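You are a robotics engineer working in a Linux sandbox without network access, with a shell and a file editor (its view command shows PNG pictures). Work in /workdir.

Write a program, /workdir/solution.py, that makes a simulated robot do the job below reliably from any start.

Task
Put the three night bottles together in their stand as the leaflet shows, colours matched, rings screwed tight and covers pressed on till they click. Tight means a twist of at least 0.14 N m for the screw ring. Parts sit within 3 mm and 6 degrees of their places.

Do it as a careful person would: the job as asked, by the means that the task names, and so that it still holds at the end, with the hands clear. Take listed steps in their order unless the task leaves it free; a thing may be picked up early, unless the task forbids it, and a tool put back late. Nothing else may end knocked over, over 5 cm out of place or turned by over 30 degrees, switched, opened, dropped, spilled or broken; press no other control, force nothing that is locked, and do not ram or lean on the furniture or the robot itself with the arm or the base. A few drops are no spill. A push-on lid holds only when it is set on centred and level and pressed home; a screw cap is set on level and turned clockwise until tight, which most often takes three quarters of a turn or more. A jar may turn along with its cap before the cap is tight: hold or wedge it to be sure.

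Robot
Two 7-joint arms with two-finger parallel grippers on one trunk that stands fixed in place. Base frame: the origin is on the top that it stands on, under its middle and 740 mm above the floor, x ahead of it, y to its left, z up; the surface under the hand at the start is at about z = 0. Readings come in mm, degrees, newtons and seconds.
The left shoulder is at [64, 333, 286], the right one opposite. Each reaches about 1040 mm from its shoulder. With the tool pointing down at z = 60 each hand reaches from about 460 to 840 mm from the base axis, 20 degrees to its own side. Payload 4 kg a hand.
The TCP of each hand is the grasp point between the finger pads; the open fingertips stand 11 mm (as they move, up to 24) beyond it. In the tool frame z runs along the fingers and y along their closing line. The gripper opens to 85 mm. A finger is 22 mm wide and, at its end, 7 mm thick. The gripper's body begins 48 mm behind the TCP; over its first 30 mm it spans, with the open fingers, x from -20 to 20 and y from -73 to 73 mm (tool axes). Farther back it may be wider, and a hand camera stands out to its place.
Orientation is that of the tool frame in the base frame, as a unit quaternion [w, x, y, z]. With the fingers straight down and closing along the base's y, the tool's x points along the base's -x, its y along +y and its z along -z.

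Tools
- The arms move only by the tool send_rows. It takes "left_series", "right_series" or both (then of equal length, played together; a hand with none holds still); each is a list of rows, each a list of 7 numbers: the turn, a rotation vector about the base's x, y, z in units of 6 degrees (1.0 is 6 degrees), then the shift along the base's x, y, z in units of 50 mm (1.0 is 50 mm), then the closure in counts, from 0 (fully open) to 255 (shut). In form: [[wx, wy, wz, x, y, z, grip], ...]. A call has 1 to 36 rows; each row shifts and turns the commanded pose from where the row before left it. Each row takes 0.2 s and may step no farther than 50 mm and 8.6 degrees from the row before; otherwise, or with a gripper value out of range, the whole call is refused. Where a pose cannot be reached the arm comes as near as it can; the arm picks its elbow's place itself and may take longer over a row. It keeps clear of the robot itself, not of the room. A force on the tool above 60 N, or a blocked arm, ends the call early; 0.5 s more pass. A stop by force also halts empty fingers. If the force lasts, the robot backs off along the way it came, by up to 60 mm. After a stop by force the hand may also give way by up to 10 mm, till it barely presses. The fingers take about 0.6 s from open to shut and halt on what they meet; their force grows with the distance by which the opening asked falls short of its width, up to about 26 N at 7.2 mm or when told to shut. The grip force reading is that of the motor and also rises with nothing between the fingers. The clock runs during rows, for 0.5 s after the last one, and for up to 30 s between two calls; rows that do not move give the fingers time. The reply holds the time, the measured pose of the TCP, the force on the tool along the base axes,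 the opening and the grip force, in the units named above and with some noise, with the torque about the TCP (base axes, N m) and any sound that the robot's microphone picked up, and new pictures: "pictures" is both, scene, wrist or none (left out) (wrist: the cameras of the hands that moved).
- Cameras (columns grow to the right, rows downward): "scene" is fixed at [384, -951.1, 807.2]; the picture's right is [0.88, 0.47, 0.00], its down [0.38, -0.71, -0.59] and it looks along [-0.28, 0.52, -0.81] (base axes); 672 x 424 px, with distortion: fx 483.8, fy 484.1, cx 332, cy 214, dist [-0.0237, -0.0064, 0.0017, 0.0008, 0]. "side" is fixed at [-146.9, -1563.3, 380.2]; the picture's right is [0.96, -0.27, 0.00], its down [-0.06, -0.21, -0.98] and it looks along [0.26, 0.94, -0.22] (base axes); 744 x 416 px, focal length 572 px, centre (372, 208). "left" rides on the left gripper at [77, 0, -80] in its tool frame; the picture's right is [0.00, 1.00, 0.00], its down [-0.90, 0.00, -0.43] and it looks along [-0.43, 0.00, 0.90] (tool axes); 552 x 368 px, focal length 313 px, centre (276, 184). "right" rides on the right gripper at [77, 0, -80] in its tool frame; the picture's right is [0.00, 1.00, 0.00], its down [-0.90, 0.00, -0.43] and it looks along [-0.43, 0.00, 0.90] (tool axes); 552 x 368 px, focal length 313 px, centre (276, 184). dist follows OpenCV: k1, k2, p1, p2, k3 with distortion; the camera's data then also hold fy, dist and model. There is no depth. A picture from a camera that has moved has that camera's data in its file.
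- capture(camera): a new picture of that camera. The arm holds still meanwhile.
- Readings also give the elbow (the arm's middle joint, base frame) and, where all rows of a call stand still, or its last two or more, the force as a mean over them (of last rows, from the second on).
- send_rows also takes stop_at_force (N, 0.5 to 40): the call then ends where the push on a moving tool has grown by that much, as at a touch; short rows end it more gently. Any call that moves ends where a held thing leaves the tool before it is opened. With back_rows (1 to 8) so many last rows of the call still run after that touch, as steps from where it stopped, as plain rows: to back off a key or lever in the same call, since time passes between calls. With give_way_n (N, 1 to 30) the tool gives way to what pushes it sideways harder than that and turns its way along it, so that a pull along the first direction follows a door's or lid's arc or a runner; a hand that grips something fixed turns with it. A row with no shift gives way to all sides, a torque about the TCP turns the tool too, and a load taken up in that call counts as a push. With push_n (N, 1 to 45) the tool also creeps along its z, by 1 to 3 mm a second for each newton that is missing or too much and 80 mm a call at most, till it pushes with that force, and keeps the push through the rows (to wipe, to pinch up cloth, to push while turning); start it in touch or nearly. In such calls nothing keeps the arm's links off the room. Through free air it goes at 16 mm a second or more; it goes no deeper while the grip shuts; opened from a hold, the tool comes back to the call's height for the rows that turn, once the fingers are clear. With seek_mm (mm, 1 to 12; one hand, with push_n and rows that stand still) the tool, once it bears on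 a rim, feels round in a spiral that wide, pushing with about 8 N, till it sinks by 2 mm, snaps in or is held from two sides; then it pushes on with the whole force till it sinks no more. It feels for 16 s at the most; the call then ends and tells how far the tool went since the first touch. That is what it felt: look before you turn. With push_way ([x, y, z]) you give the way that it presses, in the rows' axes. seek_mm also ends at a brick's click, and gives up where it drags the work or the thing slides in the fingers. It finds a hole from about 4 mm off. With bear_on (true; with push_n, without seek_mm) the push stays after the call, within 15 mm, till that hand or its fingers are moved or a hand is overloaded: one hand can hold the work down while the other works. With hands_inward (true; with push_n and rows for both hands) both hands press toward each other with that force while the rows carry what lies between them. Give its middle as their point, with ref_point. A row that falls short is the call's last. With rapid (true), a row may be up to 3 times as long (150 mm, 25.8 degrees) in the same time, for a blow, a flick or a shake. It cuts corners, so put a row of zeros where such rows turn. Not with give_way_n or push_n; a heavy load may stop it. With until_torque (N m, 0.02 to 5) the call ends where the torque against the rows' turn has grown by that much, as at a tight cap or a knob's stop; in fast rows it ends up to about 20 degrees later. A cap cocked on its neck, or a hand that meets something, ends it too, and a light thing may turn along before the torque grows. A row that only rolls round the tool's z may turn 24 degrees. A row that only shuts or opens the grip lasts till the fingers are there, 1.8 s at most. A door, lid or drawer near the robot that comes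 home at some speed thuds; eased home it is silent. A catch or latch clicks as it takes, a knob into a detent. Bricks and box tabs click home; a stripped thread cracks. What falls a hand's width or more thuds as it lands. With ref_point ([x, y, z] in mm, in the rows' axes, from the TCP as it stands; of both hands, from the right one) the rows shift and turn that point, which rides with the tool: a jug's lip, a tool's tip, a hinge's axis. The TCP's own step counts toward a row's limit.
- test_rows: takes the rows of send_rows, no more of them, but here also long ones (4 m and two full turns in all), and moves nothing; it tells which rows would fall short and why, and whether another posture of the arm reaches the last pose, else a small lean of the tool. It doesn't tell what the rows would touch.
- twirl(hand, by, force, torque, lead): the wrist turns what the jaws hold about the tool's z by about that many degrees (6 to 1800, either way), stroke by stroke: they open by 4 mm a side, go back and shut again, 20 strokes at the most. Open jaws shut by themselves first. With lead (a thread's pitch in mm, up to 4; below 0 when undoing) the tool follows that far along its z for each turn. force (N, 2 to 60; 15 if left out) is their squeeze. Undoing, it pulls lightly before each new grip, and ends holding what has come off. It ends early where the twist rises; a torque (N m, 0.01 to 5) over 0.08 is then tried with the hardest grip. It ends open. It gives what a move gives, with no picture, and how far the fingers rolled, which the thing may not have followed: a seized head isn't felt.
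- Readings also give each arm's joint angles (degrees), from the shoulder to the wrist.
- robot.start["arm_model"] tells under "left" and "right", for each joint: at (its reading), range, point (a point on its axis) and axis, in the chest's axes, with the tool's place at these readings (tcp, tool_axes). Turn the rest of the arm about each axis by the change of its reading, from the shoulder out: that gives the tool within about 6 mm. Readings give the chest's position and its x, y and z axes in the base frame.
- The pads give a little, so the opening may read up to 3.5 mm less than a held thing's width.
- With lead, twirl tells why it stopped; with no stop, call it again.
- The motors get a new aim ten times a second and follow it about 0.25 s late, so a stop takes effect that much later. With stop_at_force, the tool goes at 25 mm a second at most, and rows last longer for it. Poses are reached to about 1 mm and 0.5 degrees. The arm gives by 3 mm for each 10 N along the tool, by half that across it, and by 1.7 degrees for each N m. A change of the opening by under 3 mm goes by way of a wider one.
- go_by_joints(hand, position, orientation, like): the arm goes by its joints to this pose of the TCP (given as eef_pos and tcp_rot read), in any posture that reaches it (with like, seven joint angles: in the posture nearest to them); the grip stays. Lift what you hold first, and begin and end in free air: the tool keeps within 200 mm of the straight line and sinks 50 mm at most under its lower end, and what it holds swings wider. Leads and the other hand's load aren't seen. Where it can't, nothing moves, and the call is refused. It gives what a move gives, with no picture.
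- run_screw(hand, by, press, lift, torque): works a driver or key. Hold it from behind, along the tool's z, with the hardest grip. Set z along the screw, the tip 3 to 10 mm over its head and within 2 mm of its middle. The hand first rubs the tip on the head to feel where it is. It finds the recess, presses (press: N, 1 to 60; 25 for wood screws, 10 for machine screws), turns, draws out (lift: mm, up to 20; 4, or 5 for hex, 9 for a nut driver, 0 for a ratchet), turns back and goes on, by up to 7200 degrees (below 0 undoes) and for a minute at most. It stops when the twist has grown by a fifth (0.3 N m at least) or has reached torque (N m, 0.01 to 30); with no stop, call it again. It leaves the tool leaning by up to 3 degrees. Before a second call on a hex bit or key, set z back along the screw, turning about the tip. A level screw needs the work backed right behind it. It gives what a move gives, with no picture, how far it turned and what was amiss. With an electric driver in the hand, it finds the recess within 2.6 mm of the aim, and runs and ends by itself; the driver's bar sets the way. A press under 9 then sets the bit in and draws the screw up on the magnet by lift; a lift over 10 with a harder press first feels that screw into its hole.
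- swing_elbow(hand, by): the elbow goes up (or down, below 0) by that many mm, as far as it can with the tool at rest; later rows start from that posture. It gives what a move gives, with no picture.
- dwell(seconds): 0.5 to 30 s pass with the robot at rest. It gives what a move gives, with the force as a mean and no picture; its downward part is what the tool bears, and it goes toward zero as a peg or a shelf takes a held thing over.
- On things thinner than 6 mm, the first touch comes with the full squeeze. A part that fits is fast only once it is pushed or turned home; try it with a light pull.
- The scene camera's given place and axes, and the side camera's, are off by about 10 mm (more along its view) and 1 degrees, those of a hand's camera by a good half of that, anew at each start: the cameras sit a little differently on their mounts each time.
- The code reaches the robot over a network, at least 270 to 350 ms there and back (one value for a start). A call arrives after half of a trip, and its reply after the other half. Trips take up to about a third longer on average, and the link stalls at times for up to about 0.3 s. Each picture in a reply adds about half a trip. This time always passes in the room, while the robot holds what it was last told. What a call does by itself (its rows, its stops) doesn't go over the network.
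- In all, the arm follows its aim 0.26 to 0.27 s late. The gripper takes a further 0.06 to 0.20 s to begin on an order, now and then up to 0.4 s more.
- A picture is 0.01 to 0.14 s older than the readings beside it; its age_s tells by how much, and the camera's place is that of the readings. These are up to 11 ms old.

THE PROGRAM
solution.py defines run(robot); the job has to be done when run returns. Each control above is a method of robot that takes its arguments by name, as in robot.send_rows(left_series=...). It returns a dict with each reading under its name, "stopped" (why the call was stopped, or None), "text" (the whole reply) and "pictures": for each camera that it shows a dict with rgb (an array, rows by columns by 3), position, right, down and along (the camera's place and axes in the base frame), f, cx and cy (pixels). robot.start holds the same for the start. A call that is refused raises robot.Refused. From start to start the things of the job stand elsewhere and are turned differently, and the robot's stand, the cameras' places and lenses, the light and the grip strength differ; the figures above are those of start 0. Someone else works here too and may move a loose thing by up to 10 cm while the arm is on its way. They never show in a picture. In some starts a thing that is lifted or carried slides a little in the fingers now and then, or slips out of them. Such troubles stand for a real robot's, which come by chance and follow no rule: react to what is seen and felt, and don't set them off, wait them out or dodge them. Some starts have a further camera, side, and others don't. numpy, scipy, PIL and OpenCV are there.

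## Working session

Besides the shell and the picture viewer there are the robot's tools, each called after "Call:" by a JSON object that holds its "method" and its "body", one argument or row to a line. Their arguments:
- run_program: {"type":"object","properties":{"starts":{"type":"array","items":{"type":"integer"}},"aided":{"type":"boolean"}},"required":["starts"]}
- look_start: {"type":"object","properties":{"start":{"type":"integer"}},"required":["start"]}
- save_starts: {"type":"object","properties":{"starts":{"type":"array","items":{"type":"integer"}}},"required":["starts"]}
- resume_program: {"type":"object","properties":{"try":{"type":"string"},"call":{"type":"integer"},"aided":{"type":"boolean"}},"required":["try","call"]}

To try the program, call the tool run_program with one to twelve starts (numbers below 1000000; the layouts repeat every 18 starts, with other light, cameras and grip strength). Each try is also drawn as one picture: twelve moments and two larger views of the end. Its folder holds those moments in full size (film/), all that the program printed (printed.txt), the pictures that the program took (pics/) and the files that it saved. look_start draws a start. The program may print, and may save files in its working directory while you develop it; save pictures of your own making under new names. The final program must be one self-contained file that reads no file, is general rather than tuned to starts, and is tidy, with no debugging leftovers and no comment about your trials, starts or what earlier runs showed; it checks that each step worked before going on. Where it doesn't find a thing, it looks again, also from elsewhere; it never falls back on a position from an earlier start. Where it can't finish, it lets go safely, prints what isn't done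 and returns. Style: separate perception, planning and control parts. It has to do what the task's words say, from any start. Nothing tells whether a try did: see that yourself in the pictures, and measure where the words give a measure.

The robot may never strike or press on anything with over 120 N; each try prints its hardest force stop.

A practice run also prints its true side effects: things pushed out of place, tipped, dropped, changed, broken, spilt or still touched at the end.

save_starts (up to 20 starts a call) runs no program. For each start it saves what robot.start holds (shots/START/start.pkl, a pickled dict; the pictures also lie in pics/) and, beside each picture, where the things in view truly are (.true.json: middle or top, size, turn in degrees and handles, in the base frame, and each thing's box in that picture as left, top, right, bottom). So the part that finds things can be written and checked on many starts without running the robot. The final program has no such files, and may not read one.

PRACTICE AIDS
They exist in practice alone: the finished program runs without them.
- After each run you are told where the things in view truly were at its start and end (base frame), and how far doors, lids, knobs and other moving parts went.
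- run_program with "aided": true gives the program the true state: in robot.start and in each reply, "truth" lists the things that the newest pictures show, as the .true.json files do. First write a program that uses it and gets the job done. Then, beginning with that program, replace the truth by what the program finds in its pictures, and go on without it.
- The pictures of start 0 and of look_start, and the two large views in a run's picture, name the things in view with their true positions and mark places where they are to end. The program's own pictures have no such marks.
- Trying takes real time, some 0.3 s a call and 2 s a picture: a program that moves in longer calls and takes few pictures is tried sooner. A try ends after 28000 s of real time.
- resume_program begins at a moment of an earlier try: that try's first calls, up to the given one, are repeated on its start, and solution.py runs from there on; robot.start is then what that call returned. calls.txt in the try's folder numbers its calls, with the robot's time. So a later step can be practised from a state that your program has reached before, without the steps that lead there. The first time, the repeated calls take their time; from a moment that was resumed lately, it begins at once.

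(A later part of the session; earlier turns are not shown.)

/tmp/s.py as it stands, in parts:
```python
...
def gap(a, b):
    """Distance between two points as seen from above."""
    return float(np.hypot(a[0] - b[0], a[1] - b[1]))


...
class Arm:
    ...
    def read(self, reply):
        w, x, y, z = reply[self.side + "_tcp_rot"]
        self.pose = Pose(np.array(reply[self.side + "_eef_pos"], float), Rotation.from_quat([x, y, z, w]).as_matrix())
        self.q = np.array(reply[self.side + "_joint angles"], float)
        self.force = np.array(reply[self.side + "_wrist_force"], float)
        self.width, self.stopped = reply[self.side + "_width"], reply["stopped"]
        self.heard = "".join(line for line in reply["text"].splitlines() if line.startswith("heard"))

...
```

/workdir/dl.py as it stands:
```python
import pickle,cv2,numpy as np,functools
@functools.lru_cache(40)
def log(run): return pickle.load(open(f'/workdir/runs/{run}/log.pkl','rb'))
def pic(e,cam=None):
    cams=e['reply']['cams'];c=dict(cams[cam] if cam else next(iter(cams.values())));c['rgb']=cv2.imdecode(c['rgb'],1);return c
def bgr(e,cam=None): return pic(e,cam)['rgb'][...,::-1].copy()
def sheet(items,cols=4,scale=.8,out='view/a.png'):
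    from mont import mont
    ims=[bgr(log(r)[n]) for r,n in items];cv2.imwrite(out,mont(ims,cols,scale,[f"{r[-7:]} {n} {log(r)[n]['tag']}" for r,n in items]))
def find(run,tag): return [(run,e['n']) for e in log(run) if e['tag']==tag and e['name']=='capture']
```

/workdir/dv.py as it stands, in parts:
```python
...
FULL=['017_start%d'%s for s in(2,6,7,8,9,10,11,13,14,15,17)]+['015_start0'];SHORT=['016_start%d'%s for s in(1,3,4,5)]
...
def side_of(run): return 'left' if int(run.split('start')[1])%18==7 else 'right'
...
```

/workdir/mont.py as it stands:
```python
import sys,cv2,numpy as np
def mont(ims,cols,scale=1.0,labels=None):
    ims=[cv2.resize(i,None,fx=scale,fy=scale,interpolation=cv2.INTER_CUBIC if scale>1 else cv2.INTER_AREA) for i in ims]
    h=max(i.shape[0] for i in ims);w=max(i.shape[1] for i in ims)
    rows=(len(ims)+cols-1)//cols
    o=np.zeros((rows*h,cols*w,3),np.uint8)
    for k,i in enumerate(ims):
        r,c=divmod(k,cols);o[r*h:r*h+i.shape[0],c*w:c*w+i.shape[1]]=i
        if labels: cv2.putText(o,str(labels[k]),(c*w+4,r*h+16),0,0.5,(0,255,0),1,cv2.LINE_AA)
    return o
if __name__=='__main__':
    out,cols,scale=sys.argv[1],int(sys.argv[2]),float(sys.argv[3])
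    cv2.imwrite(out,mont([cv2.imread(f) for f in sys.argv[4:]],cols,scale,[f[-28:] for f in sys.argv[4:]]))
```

```bash
cd /workdir && cat > t_low.py <<'E'
from dv import *
import sys
KEY={'bottle':('nig',None,61),'vent':('ven','nig',21),'teat':('sil','ven',53),'ring':('scr','nig',56),'cover':('tea','scr',25)}
def rel(e,s,kind):
    p=e['reply'][s+'_eef_pos'];T={t['name'][:3]:t for t in e['reply']['truth'] if gap(t['centre'],p)<22};a,b,dz=KEY[kind]
    if a not in T or b not in T:return '?'
    d=np.array(T[a]['centre'])-T[b]['centre'];return f"{d[0]:.0f},{d[1]:.0f},{d[2]-dz:.0f}/{T[a]['tilt']}"
kind=sys.argv[1]
for run in sys.argv[2:] or FULL:
    run=os.path.basename(run);L=log(run);s=side_of(run);out=[];cur=None
    if run[:3]>'018':
        tags={};t=None
        for l in open(f'runs/{run}/trace.txt'):
            if '=====' in l:t=l.split()[2]
            elif l[0].isdigit():tags[int(l.split()[0])]=t
    for e in L:
        if run[:3]>'018':
            if tags.get(e['n'])!=kind:continue
            if e['tag']=='lower' and e['name']=='send_rows' and e['reply']['stopped']:out.append(' T'+rel(e,s,kind)+'!'*('snap' in e['reply']['text']))
            if e['tag'] in('place','lower','seat','press_home') and 'push_n' in e['kw']:out.append(f"P{e['kw']['push_n']:.0f}:"+rel(e,s,kind)+'!'*('snap' in e['reply']['text']))
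            if e['tag']=='confirm':out.append('C'+rel(e,s,kind)+' |')
        elif e['tag'].startswith(kind) and e['name']=='send_rows' and e['reply'][s+'_eef_pos'][2]>100 and 'until_torque' not in e['kw']:
            if 'stop_at_force' in e['kw']:out.append('| T'+rel(e,s,kind)+'!'*('snap' in e['reply']['text']))
            elif 'push_n' in e['kw']:out.append(f"P{e['kw']['push_n']:.0f}:"+rel(e,s,kind)+'!'*('snap' in e['reply']['text']))
    print(run[2:],*out)
E
for k in ring cover; do python3 t_low.py $k; python3 t_low.py $k runs/020_*; done; python3 t_low.py teat runs/020_*; python3 - <<'E'
from dl import *
L=log('020_start7')
for n in(163,184,185,194):print(n,[l for l in L[n]['reply']['text'].split('\n') if 'reach' in l or 'joint' in l or 'elbow' in l])
E
```

```text
7_start2 | T1,-1,4/3 P8:1,0,0/1 | T0,0,0/0 P8:0,-1,1/0 | T0,0,0/0 P8:0,0,1/0
7_start6 | T0,0,0/0 P8:0,0,1/0 | T0,0,0/0 P8:0,0,1/0 | T0,0,0/1 P8:0,0,0/1
7_start7 | T0,0,0/0 P8:0,0,1/0 | T0,1,3/3 P8:1,0,3/3 | T0,0,0/0 P8:0,0,1/0
7_start8 | T0,1,0/0 P8:0,0,1/0 | T0,0,0/0 P8:0,0,1/0 | T0,0,0/0 P8:0,0,1/0
7_start9 | T0,0,0/0 P8:0,0,1/0 | T0,0,1/0 P8:0,0,1/0 | T1,0,0/1 P8:1,0,0/1
7_start10 | T0,0,0/0 P8:0,0,1/0 | T0,0,0/0 P8:-1,0,1/0 | T2,1,11/8 P8:2,1,5/8
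7_start11 | T0,0,0/0 P8:-1,0,1/0 | T0,0,0/0 P8:0,-1,1/0 | T0,0,0/0 P8:0,0,1/0
7_start13 | T0,0,0/0 P8:-1,0,1/0 | T0,1,0/0 P8:0,0,1/0
7_start14 | T0,0,0/0 P8:0,0,1/0 | T1,0,1/0 P8:1,0,1/0 | T0,0,0/0 P8:0,0,1/0
7_start15 | T0,0,0/0 P8:0,0,1/0 | T0,0,0/0 P8:0,0,1/0 | T0,0,0/0 P8:0,0,1/0
7_start17 | T0,0,0/0 P8:0,0,1/0 | T0,0,1/0 P8:0,0,1/0 | T0,0,0/0 P8:0,0,1/0
5_start0 | T0,-3,25/0 | T0,-4,12/0 P8:0,-4,12/1 | T-1,-1,25/1 | T0,-1,1/1 P8:1,0,-5/0 | T0,3,26/1 | T1,2,9/2 P8:1,2,4/2
0_start0  T0,0,0/0 P8:0,0,1/0 C0,0,0/0 |  T0,0,0/0 P8:1,0,1/0 C0,0,0/0 |  T0,0,0/0 P8:0,0,1/0 C0,0,0/0 |
0_start1  T0,0,0/0 P8:0,0,1/0 C0,0,0/0 |  T-1,0,4/3 P8:-1,0,4/5 C-1,1,3/6 |  T-1,0,4/1  T0,0,0/0 P8:0,1,0/0 C0,0,0/0 |
0_start11  T0,-1,0/0 P8:0,0,1/0 C0,0,0/0 |  T0,0,1/0 P8:0,-1,1/0 C0,0,0/0 |  T-1,0,0/0 P8:0,0,1/0 C0,0,0/0 |
0_start13  T0,0,0/0 P8:0,0,1/0 C0,0,0/0 |  T0,0,0/0 P8:0,0,1/0 C0,0,0/0 |  T0,0,0/0 P8:0,0,1/0 C0,0,0/0 |
0_start2  T1,0,0/0 P8:0,0,1/0 C0,0,0/0 |  T-1,0,0/0 P8:0,0,1/0 C0,0,0/0 |  T0,-1,11/0  T0,1,4/0 P8:0,0,1/0 C0,0,0/0 |
0_start5  T0,-1,0/0 P8:0,0,1/0 C0,0,0/0 |  T-1,0,0/0 P8:0,0,1/0 C0,0,0/0 |  T0,1,0/1 P8:0,1,0/1 C0,0,0/0 |
0_start7  T0,1,0/0 P8:0,0,1/0 C0,0,0/0 |  T0,0,0/0 P8:0,0,1/0 C0,0,0/0 |
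0_start8  T0,0,0/0 P8:0,0,1/0 C0,0,0/0 |  T0,0,0/0 P8:0,0,1/0 C0,-1,0/0 |  T0,0,0/0 P8:0,0,1/0 C0,0,0/0 |
7_start2 | T0,0,0/0! P14:0,0,0/0 | T0,0,1/0! P14:0,0,0/0 | T0,-1,5/0 P14:0,-1,5/1
7_start6 | T0,0,0/1! P14:0,-1,0/1 | T0,0,0/0! P14:0,0,0/0 | T0,0,5/0 P14:0,0,0/0!
7_start7 | T0,0,0/0! P14:0,0,0/0
7_start8 | T0,0,10/4 P14:0,0,2/3 | T0,0,1/0! P14:0,0,0/0 | T0,0,1/0! P14:0,0,0/0
7_start9 | T0,0,0/0! P14:0,0,0/0 | T0,0,1/0! P14:0,0,0/0 | T0,0,0/0! P14:0,0,0/0
7_start10 | T0,0,1/1! P14:0,-1,0/1 | T0,1,0/0! P14:0,0,0/0 | T0,-1,0/0! P14:0,0,0/0
7_start11 | T-1,0,5/2 P14:0,0,0/0! | T-1,0,1/1! P14:0,0,0/0 | T-1,1,5/2 P14:0,0,0/0!
7_start13
7_start14 | T0,0,1/0! P14:0,0,0/0 | T-1,0,0/0! P14:0,0,0/0 | T0,0,1/0! P14:0,0,0/0
7_start15 | T0,0,0/0! P14:0,0,0/0 | T0,-1,0/0! P14:0,-1,0/0 | T0,0,5/0 P14:0,0,0/0!
7_start17 | T0,0,1/0! P14:0,0,0/0 | T0,0,1/0! P14:0,0,0/0 | T1,-1,5/1 P14:0,0,0/0!
5_start0 | T-3,-3,22/0 | T-1,-4,9/1 P14:0,-5,7/4 | T-1,0,23/1 | T-1,0,0/1! P14:0,0,1/1 | T0,2,23/0 | T1,3,8/0 P14:0,3,7/2
0_start0  T0,0,1/1! C0,0,0/0 |  T0,0,0/0! C0,0,0/0 |  T2,-1,8/1  T0,0,0/0! C0,0,0/0 |
0_start1  T0,0,0/0! C0,0,0/0 |  T0,0,1/1! C0,0,0/0 |
0_start11  T0,1,1/1! C0,0,0/0 |  T0,0,5/1 P14:0,0,0/0! C0,0,0/0 |  T0,0,1/0! C0,0,0/0 |
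0_start13  T0,0,1/0! C0,0,0/0 |  T0,0,0/1! C0,0,0/0 |  T1,-1,8/1  T2,0,8/1  T0,0,0/0! C0,0,0/0 |
0_start2  T0,0,0/0! C0,0,0/0 |  T0,0,1/0! C0,0,0/0 |  T0,0,1/0! C0,0,0/0 |
0_start5  T0,0,1/1! C0,0,0/0 |  T0,0,5/1  T-1,0,1/0! C0,0,0/0 |  T0,0,0/0! C0,0,0/0 |
0_start7  T0,0,0/0! C0,0,0/0 |  T0,0,5/1  T0,0,6/1  T0,0,6/1  T0,-1,5/0  T0,1,1/0! C0,0,0/0 |
0_start8  T-1,0,0/0! C0,0,0/0 |  T0,1,6/1  T-1,0,1/1! C0,0,0/0 |  T0,0,1/0! C0,0,0/0 |
0_start0  T0,1,1/0 C0,1,0/0 |  T0,1,1/1 C1,0,0/0 |  T1,-1,1/0 C1,-1,0/0 |
0_start1  T3,2,9/1  T0,0,1/0 C0,0,0/0 |  T0,0,1/0 C1,1,0/0 |  T0,0,1/0 C0,-1,0/0 |
0_start11  T1,0,8/1 C0,0,0/0 |  T0,0,1/0 C0,0,0/0 |  T0,1,1/0 C0,1,0/0 |
0_start13  T0,0,1/1 C0,0,0/0 |  T1,0,1/0 C0,0,0/0 |  T1,0,1/1 C1,0,0/0 |
0_start2  T0,1,1/0 C0,0,0/0 |  T0,-1,1/0 C0,0,0/0 |  T0,0,1/0 C0,0,0/0 |
0_start5  T1,0,6/1 C0,0,0/0 |  T1,-1,7/1 C-1,0,0/0 |  T1,0,1/0 C1,1,0/0 |
0_start7  T1,-1,7/1 C0,0,0/0 |  T1,-1,1/0 C0,-1,0/0 |
0_start8  T1,0,1/0 C1,0,0/0 |  T0,-1,1/0 C0,-1,0/0 |  T0,0,1/0 C0,0,0/0 |
163 ['left_joint angles: [68.3, 49.9, -21.8, 46.5, -2.2, 102.7, -49.3]', 'left_elbow: [182.6, 33.9, 556.2]', 'left hand out of reach, approached as far as the arm can: row 1 (row 1: the arm would meet the other arm; short by 31.0 mm and 0.0 degrees)', 'right_joint angles: [-44.1, 9.3, 0.1, 92.5, 0.0, 86.2, 0.3]', 'right_elbow: [108.4, -379.4, 697.7]', "left joints allow a turn about the tool's z of: [50.0, -140.0]"]
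184 ['left_joint angles: [74.6, 48.2, -2.9, 47.8, -14.5, 103.0, -41.8]', 'left_elbow: [147.9, 29.3, 565.1]', 'left hand out of reach, approached as far as the arm can: row 29 (row 29: the arm would meet the other arm; short by 35.0 mm and 0.0 degrees)', 'right_joint angles: [-44.1, 9.3, 0.1, 92.5, 0.0, 86.2, 0.3]', 'right_elbow: [108.4, -379.4, 697.7]', "left joints allow a turn about the tool's z of: [50.0, -150.0]"]
185 ['left_joint angles: [74.6, 48.2, -2.9, 48.0, -14.4, 102.7, -41.7]', 'left_elbow: [147.9, 29.3, 565.1]', 'left hand out of reach, approached as far as the arm can: row 1 (row 1: the arm would meet the other arm; short by 25.0 mm and 0.0 degrees)', 'right_joint angles: [-44.1, 9.3, 0.1, 92.5, 0.0, 86.2, 0.3]', 'right_elbow: [108.4, -379.4, 697.7]', "left joints allow a turn about the tool's z of: [50.0, -150.0]"]
194 ['left_joint angles: [67.0, 58.2, -20.5, 61.8, -0.2, 79.8, -44.7]', 'left_elbow: [202.5, 3.0, 510.8]', 'right_joint angles: [-44.1, 9.3, 0.1, 92.5, 0.0, 86.2, 0.3]', 'right_elbow: [108.4, -379.4, 697.7]', "left joints allow a turn about the tool's z of: [50.0, -150.0]"]
```

```bash
cd /workdir && grep -h -A2 "left the tool" runs/017_start*/trace.txt | cut -c1-330; python3 - <<'E'
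import re,glob
for f in sorted(glob.glob('/workdir/runs/020_*/trace.txt')):
    L=open(f).read().split('\n');out=[];sh=''
    for a,b in zip(L,L[1:]):
        if '=====' in a:sh=a.split()[2]
        if '# follow' in a and 'measure_held' in b:
            d=[float(x) for x in re.search(r'd=\[(.*)\]',a).group(1).split()];t=float(a.split('turn=')[1])
            if max(map(abs,d))>2.2 or t>3:out.append(f"{sh}{d}/{t} e{re.search(r'err=(.*)',b).group(1)}")
    print(f.split('/')[3],*out,sep='\n   ')
E
```

```text
215 [378s/738] back send  p=[172.7, -233.7, 148.6] F=[-0.2, -0.6, -0.4] w=29.0 stopped in row 1 (right hand): the held thing left the tool; the commanded pose is now the measured one 
216 [383s/755] screw5 send {'push_n': 30, 'until_torque': 0.35} p=[175.7, -235.4, 148.4] F=[-0.6, 0.7, 29.1] w=29.0  
217 [386s/759] back send  p=[174.7, -233.6, 150.5] F=[0.0, 0.2, 0.1] w=58.2  
--
120 [197s/367] vent carry go_b  p=[229.9, -419.2, 256.0] F=[0.1, -0.3, -0.5] w=0.0 stopped (right hand): the held thing left the tool; the commanded pose is now the measured one heard: thud | stopped (right hand): the held thing left the tool; the commanded pose is now the measured one
121 pic vent hover
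   # inhand [157.2 199.3 109.3] 100
--
120 [199s/404] vent carry go_b  p=[293.4, -349.5, 262.0] F=[0.0, 0.4, -0.2] w=0.0 stopped (right hand): the held thing left the tool; the commanded pose is now the measured one heard: thud | stopped (right hand): the held thing left the tool; the commanded pose is now the measured one
121 pic vent hover
   # inhand [ 84.2 130.1 169.5] 78
020_start0
020_start1
   ring[0.1, 0.0, -0.1]/3.1 e[-0.2  0.5 -0. ] tilt=3.3/3
020_start11
   bottle[-1.3, 2.5, 0.3]/0.5 e[-0.2  1.  -0.2] tilt=0.5/0
   cover[1.2, 0.1, -14.0]/3.6 e[  2.8   1.3 -13.8] tilt=3.4/1
020_start13
   teat[-1.5, 0.2, 0.4]/5.0 e[ 0.3 -0.2 -0.2] tilt=5.0/5
020_start2
   bottle[-0.8, -1.0, -12.8]/0.7 e[ 0.  -0.3 -0.3] tilt=0.6/1
020_start5
020_start7
020_start8
```

```bash
cd /workdir && ls && wc -l src/*.py && cat build.py devtail.py ed.py && cat src/a_base.py src/b_parts.py
```

```text
__pycache__
build.py
devlib.py
devrobot.py
devtail.py
dl.py
dp.py
dv.py
ed.py
geo.py
kin.py
mont.py
pics
replay.py
runs
shots
solution.py
src
start0
t_acc.py
t_cal.py
t_cal2.py
t_cmd.py
t_col.py
t_fall.py
t_find.py
t_fs.py
t_hand.py
t_kin.py
t_low.py
t_mask.py
t_mem.py
t_noise.py
t_ov.py
t_plan.py
t_prof.py
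t_route.py
t_screw.py
t_teat.py
t_teat2.py
t_tune.py
t_tune2.py
t_w.py
tr.sh
view
  105 src/a_base.py
  142 src/b_parts.py
  344 src/c_see.py
  162 src/c_tfind.py
  109 src/c_ubench.py
  326 src/d_plan.py
  100 src/e_control.py
  452 src/f_job.py
 1740 total
"""build.py [dev] : concatenates src into solution.py; dev appends the logging tail."""
import glob,sys
s=''.join(open(f).read() for f in sorted(glob.glob('/workdir/src/*.py')))
if 'dev' in sys.argv: s+="\n\n"+open('/workdir/devtail.py').read()+''.join(f"{a}\n" for a in sys.argv[2:])
open('/workdir/solution.py','w').write(s);compile(s,'solution.py','exec');print(len(s.splitlines()),'lines')
import sys,time,traceback
sys.path.insert(0,'/workdir')
from devrobot import Logged
np.set_printoptions(precision=1,suppress=True,linewidth=170)
_R=[None]
import ctypes
cv2.setNumThreads(1)
    for _n in('scipy_openblas_set_num_threads64_','scipy_openblas_set_num_threads','openblas_set_num_threads'):
        if hasattr(ctypes.CDLL(_l),_n):getattr(ctypes.CDLL(_l),_n)(1)
def _truth(part):
    names={'bottle':'night bottle','vent':'vent tube','teat':'silicone teat','ring':'screw ring','cover':'teat cover'}
    T=[t for t in _R[0].last.get('truth',[]) if t['name']==names[part.shape.name]]
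    if not T:return ''
    t=min(T,key=lambda t:np.linalg.norm(part.middle-t['centre']));return f"err={part.middle-t['centre']} tilt={part.tilt:.1f}/{t['tilt']}"
def _wrap(cls,name,after=None):
    if not hasattr(cls,name):return
    f=getattr(cls,name)
    def g(self,*a,**k):
        rb=_R[0];old=rb.tag
        if cls is Job:rb.tag=name
        if name=='add':rb.note('=====',a[0].name,a[1])
        try:r=f(self,*a,**k)
        except Trouble as e:
            if not getattr(e,'seen',0):rb.note('TROUBLE',name,e);e.seen=1
            raise
        finally:rb.tag=old
        if after:rb.note(name,after(self,r,*a))
        return r
    setattr(cls,name,g)
for _n in('set_up','add','look_closely','pick','place','hover','screw','click','inspect','empty_hand','find_stand_again','withdraw'):_wrap(Job,_n)
_wrap(Job,'survey',lambda j,r,*a:f"missing {[(s.name,c) for s,c in j.missing()]} leaflet {j.bench.leaflet} spots {len(j.bench.bare_spots)} shift {j.arm.eye.shift}")
_wrap(Job,'hunt',lambda j,r,*a:[f"{p} {p.middle} {p.tilt:.0f}" for p in j.bench.loose if p.tilt>3])
_wrap(Job,'examine',lambda j,r,p,v:f"{r} {p} {_truth(p)}")
_wrap(Job,'measure_held',lambda j,r:f"{j.held.middle} {_truth(r[1])}")
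_wrap(Job,'measure_goal',lambda j,r,*a:r)
_wrap(Job,'lower',lambda j,r,f:f"{r} dz={j.arm.pose.p[2]-j.seated.p[2]:.1f}")
_wrap(Job,'confirm',lambda j,r,p:_truth(r))
_wrap(Job,'sunk_to',lambda j,r,p,l:f"{r} {_truth(p)}")
_wrap(Job,'plan_grasp',lambda j,r,p,f:r and f"direct={r.direct} low={r.seat.low} az={r.pose.azimuth:.0f} lean={angle_between(-r.pose.R[:,2],UP):.0f} slant={angle_between(-r.pose.R[:,2],p.axis):.0f}")
def _fn(name,show):
    f=globals()[name]
    def g(*a,**k):
        r=f(*a,**k);_R[0].note(name,show(r,*a));return r
    globals()[name]=g
_fn('follow',lambda r,t,*a:f"sup={r[1]:.2f} d={r[0].p-t.pose.p} turn={angle_between(r[0].R[:,2],t.axis):.1f}")
_fn('pin_down',lambda r,*a:f"{r[0]:.2f} {r[1] and (r[1].middle,round(r[1].tilt))}")
_ff=Job.run
def run(robot):
    rb=_R[0]=robot if 'tag' in vars(robot) else Logged(robot)
    try:
        j=Job(rb);_R.append(j);j.run()
    except Exception:
        rb.note(traceback.format_exc());print('CRASH',traceback.format_exc()[-420:])
    finally:
        rb.save();print('sim',round(rb.last['time']),'calls',len(rb.log),'real',round(time.time()-rb.t0),'MB',__import__('resource').getrusage(0).ru_maxrss//1024)
def ed(name,*pairs):
    import glob
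    p=glob.glob(f'/workdir/src/{name}*.py')[0];s=open(p).read()
    for a,b in zip(pairs[::2],pairs[1::2]):
        assert s.count(a)==1,(s.count(a),a);s=s.replace(a,b)
    open(p,'w').write(s)
def between(name,first,last,new):
    import glob
    p=glob.glob(f'/workdir/src/{name}*.py')[0];s=open(p).read()
    assert s.count(first)==1,first;i=s.index(first);j=s.index(last,i+1);open(p,'w').write(s[:i]+new+s[j:])
"""Puts three night bottles together in their stand: bottles, vents, teats, rings, covers.

Lengths are in mm, angles in degrees, forces in N, all in the robot's base frame.
"""
from copy import copy
from dataclasses import dataclass, field, replace
from functools import cached_property
from itertools import permutations, product

import cv2
import numpy as np
from scipy.spatial.transform import Rotation
from scipy.stats import qmc

UP = np.array([0.0, 0.0, 1.0])


class Trouble(Exception):
    """A step did not work; the message says what was seen or felt."""


# ======================================================================================
# Geometry
# ======================================================================================

def unit(v):
    v = np.asarray(v, float)
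    return v / np.maximum(np.linalg.norm(v, axis=-1, keepdims=True), 1e-9)


def turn(vector):
    """Rotation matrix of a rotation vector given in degrees."""
    return Rotation.from_rotvec(np.asarray(vector, float), degrees=True).as_matrix()


def turn_between(a, b):
    """Rotation vector, in degrees, that takes orientation a to orientation b."""
    return Rotation.from_matrix(b @ a.T).as_rotvec(degrees=True)


def wrap(angle):
    return (angle + 180.0) % 360.0 - 180.0


def heading(azimuth):
    return np.array([np.cos(np.radians(azimuth)), np.sin(np.radians(azimuth)), 0.0])


def azimuth_of(v):
    return float(np.degrees(np.arctan2(v[1], v[0])))


def angle_between(a, b):
    return float(np.degrees(np.arccos(np.clip(unit(a) @ unit(b), -1.0, 1.0))))


def gap(a, b):
    """Distance between two points as seen from above."""
    return float(np.hypot(a[0] - b[0], a[1] - b[1]))


def at_height(point, z):
    return np.array([point[0], point[1], z], float)


def tool_axes(azimuth, lean):
    """Fingers down, the camera on the side of `azimuth` and the wrist leaning that way."""
    out, t = heading(azimuth), np.radians(lean)
    x = np.cos(t) * out - np.sin(t) * UP
    z = -np.sin(t) * out - np.cos(t) * UP
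    return np.column_stack([x, np.cross(z, x), z])


@dataclass
class Pose:
    p: np.ndarray
    R: np.ndarray

    def raised(self, dz):
        return Pose(self.p + dz * UP, self.R)

    def lifted_to(self, z):
        return Pose(at_height(self.p, z), self.R)

    def turned(self, vector, about):
        Q = turn(vector)
        return Pose(about + Q @ (self.p - about), Q @ self.R)

    def to_base(self, points):
        return np.asarray(points, float) @ self.R.T + self.p

    def to_local(self, points):
        return (np.asarray(points, float) - self.p) @ self.R

    def outer(self, pose):
        """A pose given in this frame, in the base frame."""
        return Pose(self.to_base(pose.p), self.R @ pose.R)

    def inner(self, pose):
        """A pose given in the base frame, in this frame."""
        return Pose(self.to_local(pose.p), self.R.T @ pose.R)

    @property
    def azimuth(self):
        return azimuth_of(np.cross(UP, self.R[:, 1]))


# ======================================================================================
# The parts
# ======================================================================================

class Shape:
    """A solid of revolution, given by its section: (radius, height) pairs, anticlockwise.

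    `creases` are the corners of the section that show as lines, and `band` is the pair of
    corners between which a clear part is painted.
    """
    CELL = 0.25

    def __init__(self, name, section, creases=(), band=None):
        self.name, self.creases, self.band = name, creases, band
        self.section = np.array(section, float)
        self.radius, self.height = self.section.max(axis=0)
        self.sides = np.roll(self.section, -1, axis=0) - self.section
        self.normals = unit(self.sides[:, ::-1] * [1, -1])
        self.skin = np.array([r * heading(azimuth) + z * UP for r, z in self.section for azimuth in range(0, 360, 20)])
        margin = 8
        solid = np.zeros((int(self.height / self.CELL) + 2 * margin, 2 * int(self.radius / self.CELL) + 4 * margin), np.uint8)
        middle = solid.shape[1] // 2
        for sign in (1, -1):
            cv2.fillPoly(solid, [np.round(self.section * [sign, 1] / self.CELL + [middle, margin]).astype(np.int32)], 1)
        self.core, self.margin = cv2.erode(solid, np.ones((5, 5), np.uint8))[:, middle:].astype(bool), margin

    @cached_property
    def marks(self):
        """Points that show the shape's colour: (toward the viewer, sideways, along the axis from the middle)."""
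        lengths = np.hypot(*self.sides.T) * (self.section[:, 0] + self.sides[:, 0] / 2 > 0.1)
        angles = np.radians(wrap(137.5 * np.arange(72)))
        if self.band:
            lengths, angles = lengths * (np.arange(len(lengths)) == self.band[0]), 0.4 * angles
        at = np.interp((np.arange(72) + 0.5) / 72 * lengths.sum(), np.append(0, lengths.cumsum()), range(len(lengths) + 1))
        i = at.astype(int)
        r, z = (self.section[i] + (at - i)[:, None] * self.sides[i] - min(1.5, self.height) * self.normals[i]).T
        return np.column_stack([r * np.cos(angles), r * np.sin(angles), z - self.height / 2])

    @cached_property
    def blanks(self):
        """Points just outside the coloured part's outline when it is seen from above, in the axes of `marks`."""
        angles = np.radians(np.arange(-180, 180, 15))
        z = np.interp(np.cos(angles), [-0.3, 0.3], [self.marks[:, 2].max() + 2, self.marks[:, 2].min() - 2])
        return np.column_stack([(self.radius + 4.5) * np.cos(angles), (self.radius + 4.5) * np.sin(angles), z])

    def contains(self, points):
        r = np.minimum(np.hypot(points[..., 0], points[..., 1]) / self.CELL, self.core.shape[1] - 1)
        z = np.clip(points[..., 2] / self.CELL + self.margin, 0, self.core.shape[0] - 1)
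        return self.core[z.astype(int), r.astype(int)]


BOTTLE = Shape("bottle", [(0, 0), (23.5, 0), (26, 2.5), (26, 58.7), (26, 70.2), (26, 74.5), (24, 78.7), (19, 84),
                          (19, 104.8), (15.9, 104.8), (15.9, 84), (0, 84)], creases=(8, 9), band=(3, 4))
VENT = Shape("vent", [(0, 0), (3.6, 0), (3.6, 57.8), (15.2, 70.5), (15.2, 74.5), (18.5, 74.5), (19, 77.3), (9.7, 77.3),
                      (9.2, 86.8), (3.7, 86.8), (3.7, 78), (0, 78)], creases=(8, 9))
TEAT = Shape("teat", [(0, 0), (18.15, 0), (18.3, 2.25), (14.5, 2.25), (14.5, 8), (14.2, 12.6), (13, 14.7), (7.3, 20.8),
                      (5.1, 23.7), (4.6, 26.9), (5.2, 30), (5.8, 33.1), (4.7, 35.7), (2.8, 37.6), (0, 38)], creases=(2, 3))
RING = Shape("ring", [(19.9, 0), (24.4, 0), (24.7, 10.8), (21.5, 11.5), (21.1, 19.5), (20.2, 20.4), (15.1, 20.4),
                      (15, 17), (19.9, 17)])
COVER = Shape("cover", [(0, 0), (24.4, 0), (23.6, 20), (22.4, 29.8), (19.9, 38.5), (17.5, 43.7), (14.2, 46), (0, 47)])
WELL = Shape("well", [(30.05, 0), (33.8, 0), (33.8, 0.05), (30.05, 0.05)])

COLOURS = ("yellow", "red", "purple")
STAND_SIZE = (270.0, 96.0, 32.0)
WELL_SPACING = 88.0
TRAY_LEVEL = 4.0
STEPS = (BOTTLE, VENT, TEAT, RING, COVER)
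OWN_COLOUR = {VENT: "teal", TEAT: "white"}
SUPPLY_LEVEL = {BOTTLE: TRAY_LEVEL, VENT: 11.0, TEAT: TRAY_LEVEL, RING: TRAY_LEVEL, COVER: TRAY_LEVEL}
PLACED_LEVEL = {BOTTLE: 8.0, VENT: 38.5, TEAT: 115.8, RING: 106.6, COVER: 114.0}  # of each part's foot
TIGHT_RING_LEVEL = 102.0
THREAD_PITCH = 3.5
VENT_DISC = 74.5  # the height on a vent of the face by which it hangs


@dataclass(eq=False)
class Part:
    """A part and where it is: the pose's origin is its foot, the pose's z its axis."""
    shape: Shape
    colour: str
    pose: Pose

    def pieces(self):
        return [self]

    @property
    def axis(self):
        return self.pose.R[:, 2]

    @property
    def middle(self):
        return self.pose.p + self.shape.height / 2 * self.axis

    @property
    def tilt(self):
        return angle_between(self.axis, UP)

    @property
    def skin(self):
        return self.pose.to_base(self.shape.skin)

    def at(self, pose):
        return Part(self.shape, self.colour, pose)

    def sits_on(self, foot):
        return gap(self.pose.p, foot) < 3 and abs(self.pose.p[2] - foot[2]) < 4 and self.tilt < 5

    def hides(self, points, eye):
        """Which of the points lie behind this part, seen from `eye`."""
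        depths = np.linalg.norm(self.middle - eye) + np.arange(-0.6, 0.6, 0.03) * max(self.shape.height, 50)
        on_the_way = eye + depths[:, None, None] * unit(points - eye)
        nearer = depths[:, None] < np.linalg.norm(points - eye, axis=1)
        return (self.shape.contains(self.pose.to_local(on_the_way)) & nearer).any(axis=0)

    def __str__(self):
        return f"{self.colour} {self.shape.name}" if self.colour in COLOURS else self.shape.name


@dataclass(eq=False)
class Stand:
    """The stand: the pose's origin is the middle of its top, the pose's x runs along its wells."""
    colours: tuple
    pose: Pose

    def pieces(self):
        return [Part(WELL, colour, Pose(self.well(colour), self.pose.R)) for colour in self.colours]

    def well(self, colour):
        return self.pose.to_base([(self.colours.index(colour) - 1) * WELL_SPACING, 0, 0])

    @property
    def middle(self):
        return self.pose.p


def standing(foot, axis=UP):
    """The pose of a part with this foot and axis."""
    axis = unit(axis)
    x = unit(np.cross([0, 1, 0] if abs(axis[1]) < 0.9 else [1, 0, 0], axis))
    return Pose(np.asarray(foot, float), np.column_stack([x, np.cross(axis, x), axis]))
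```

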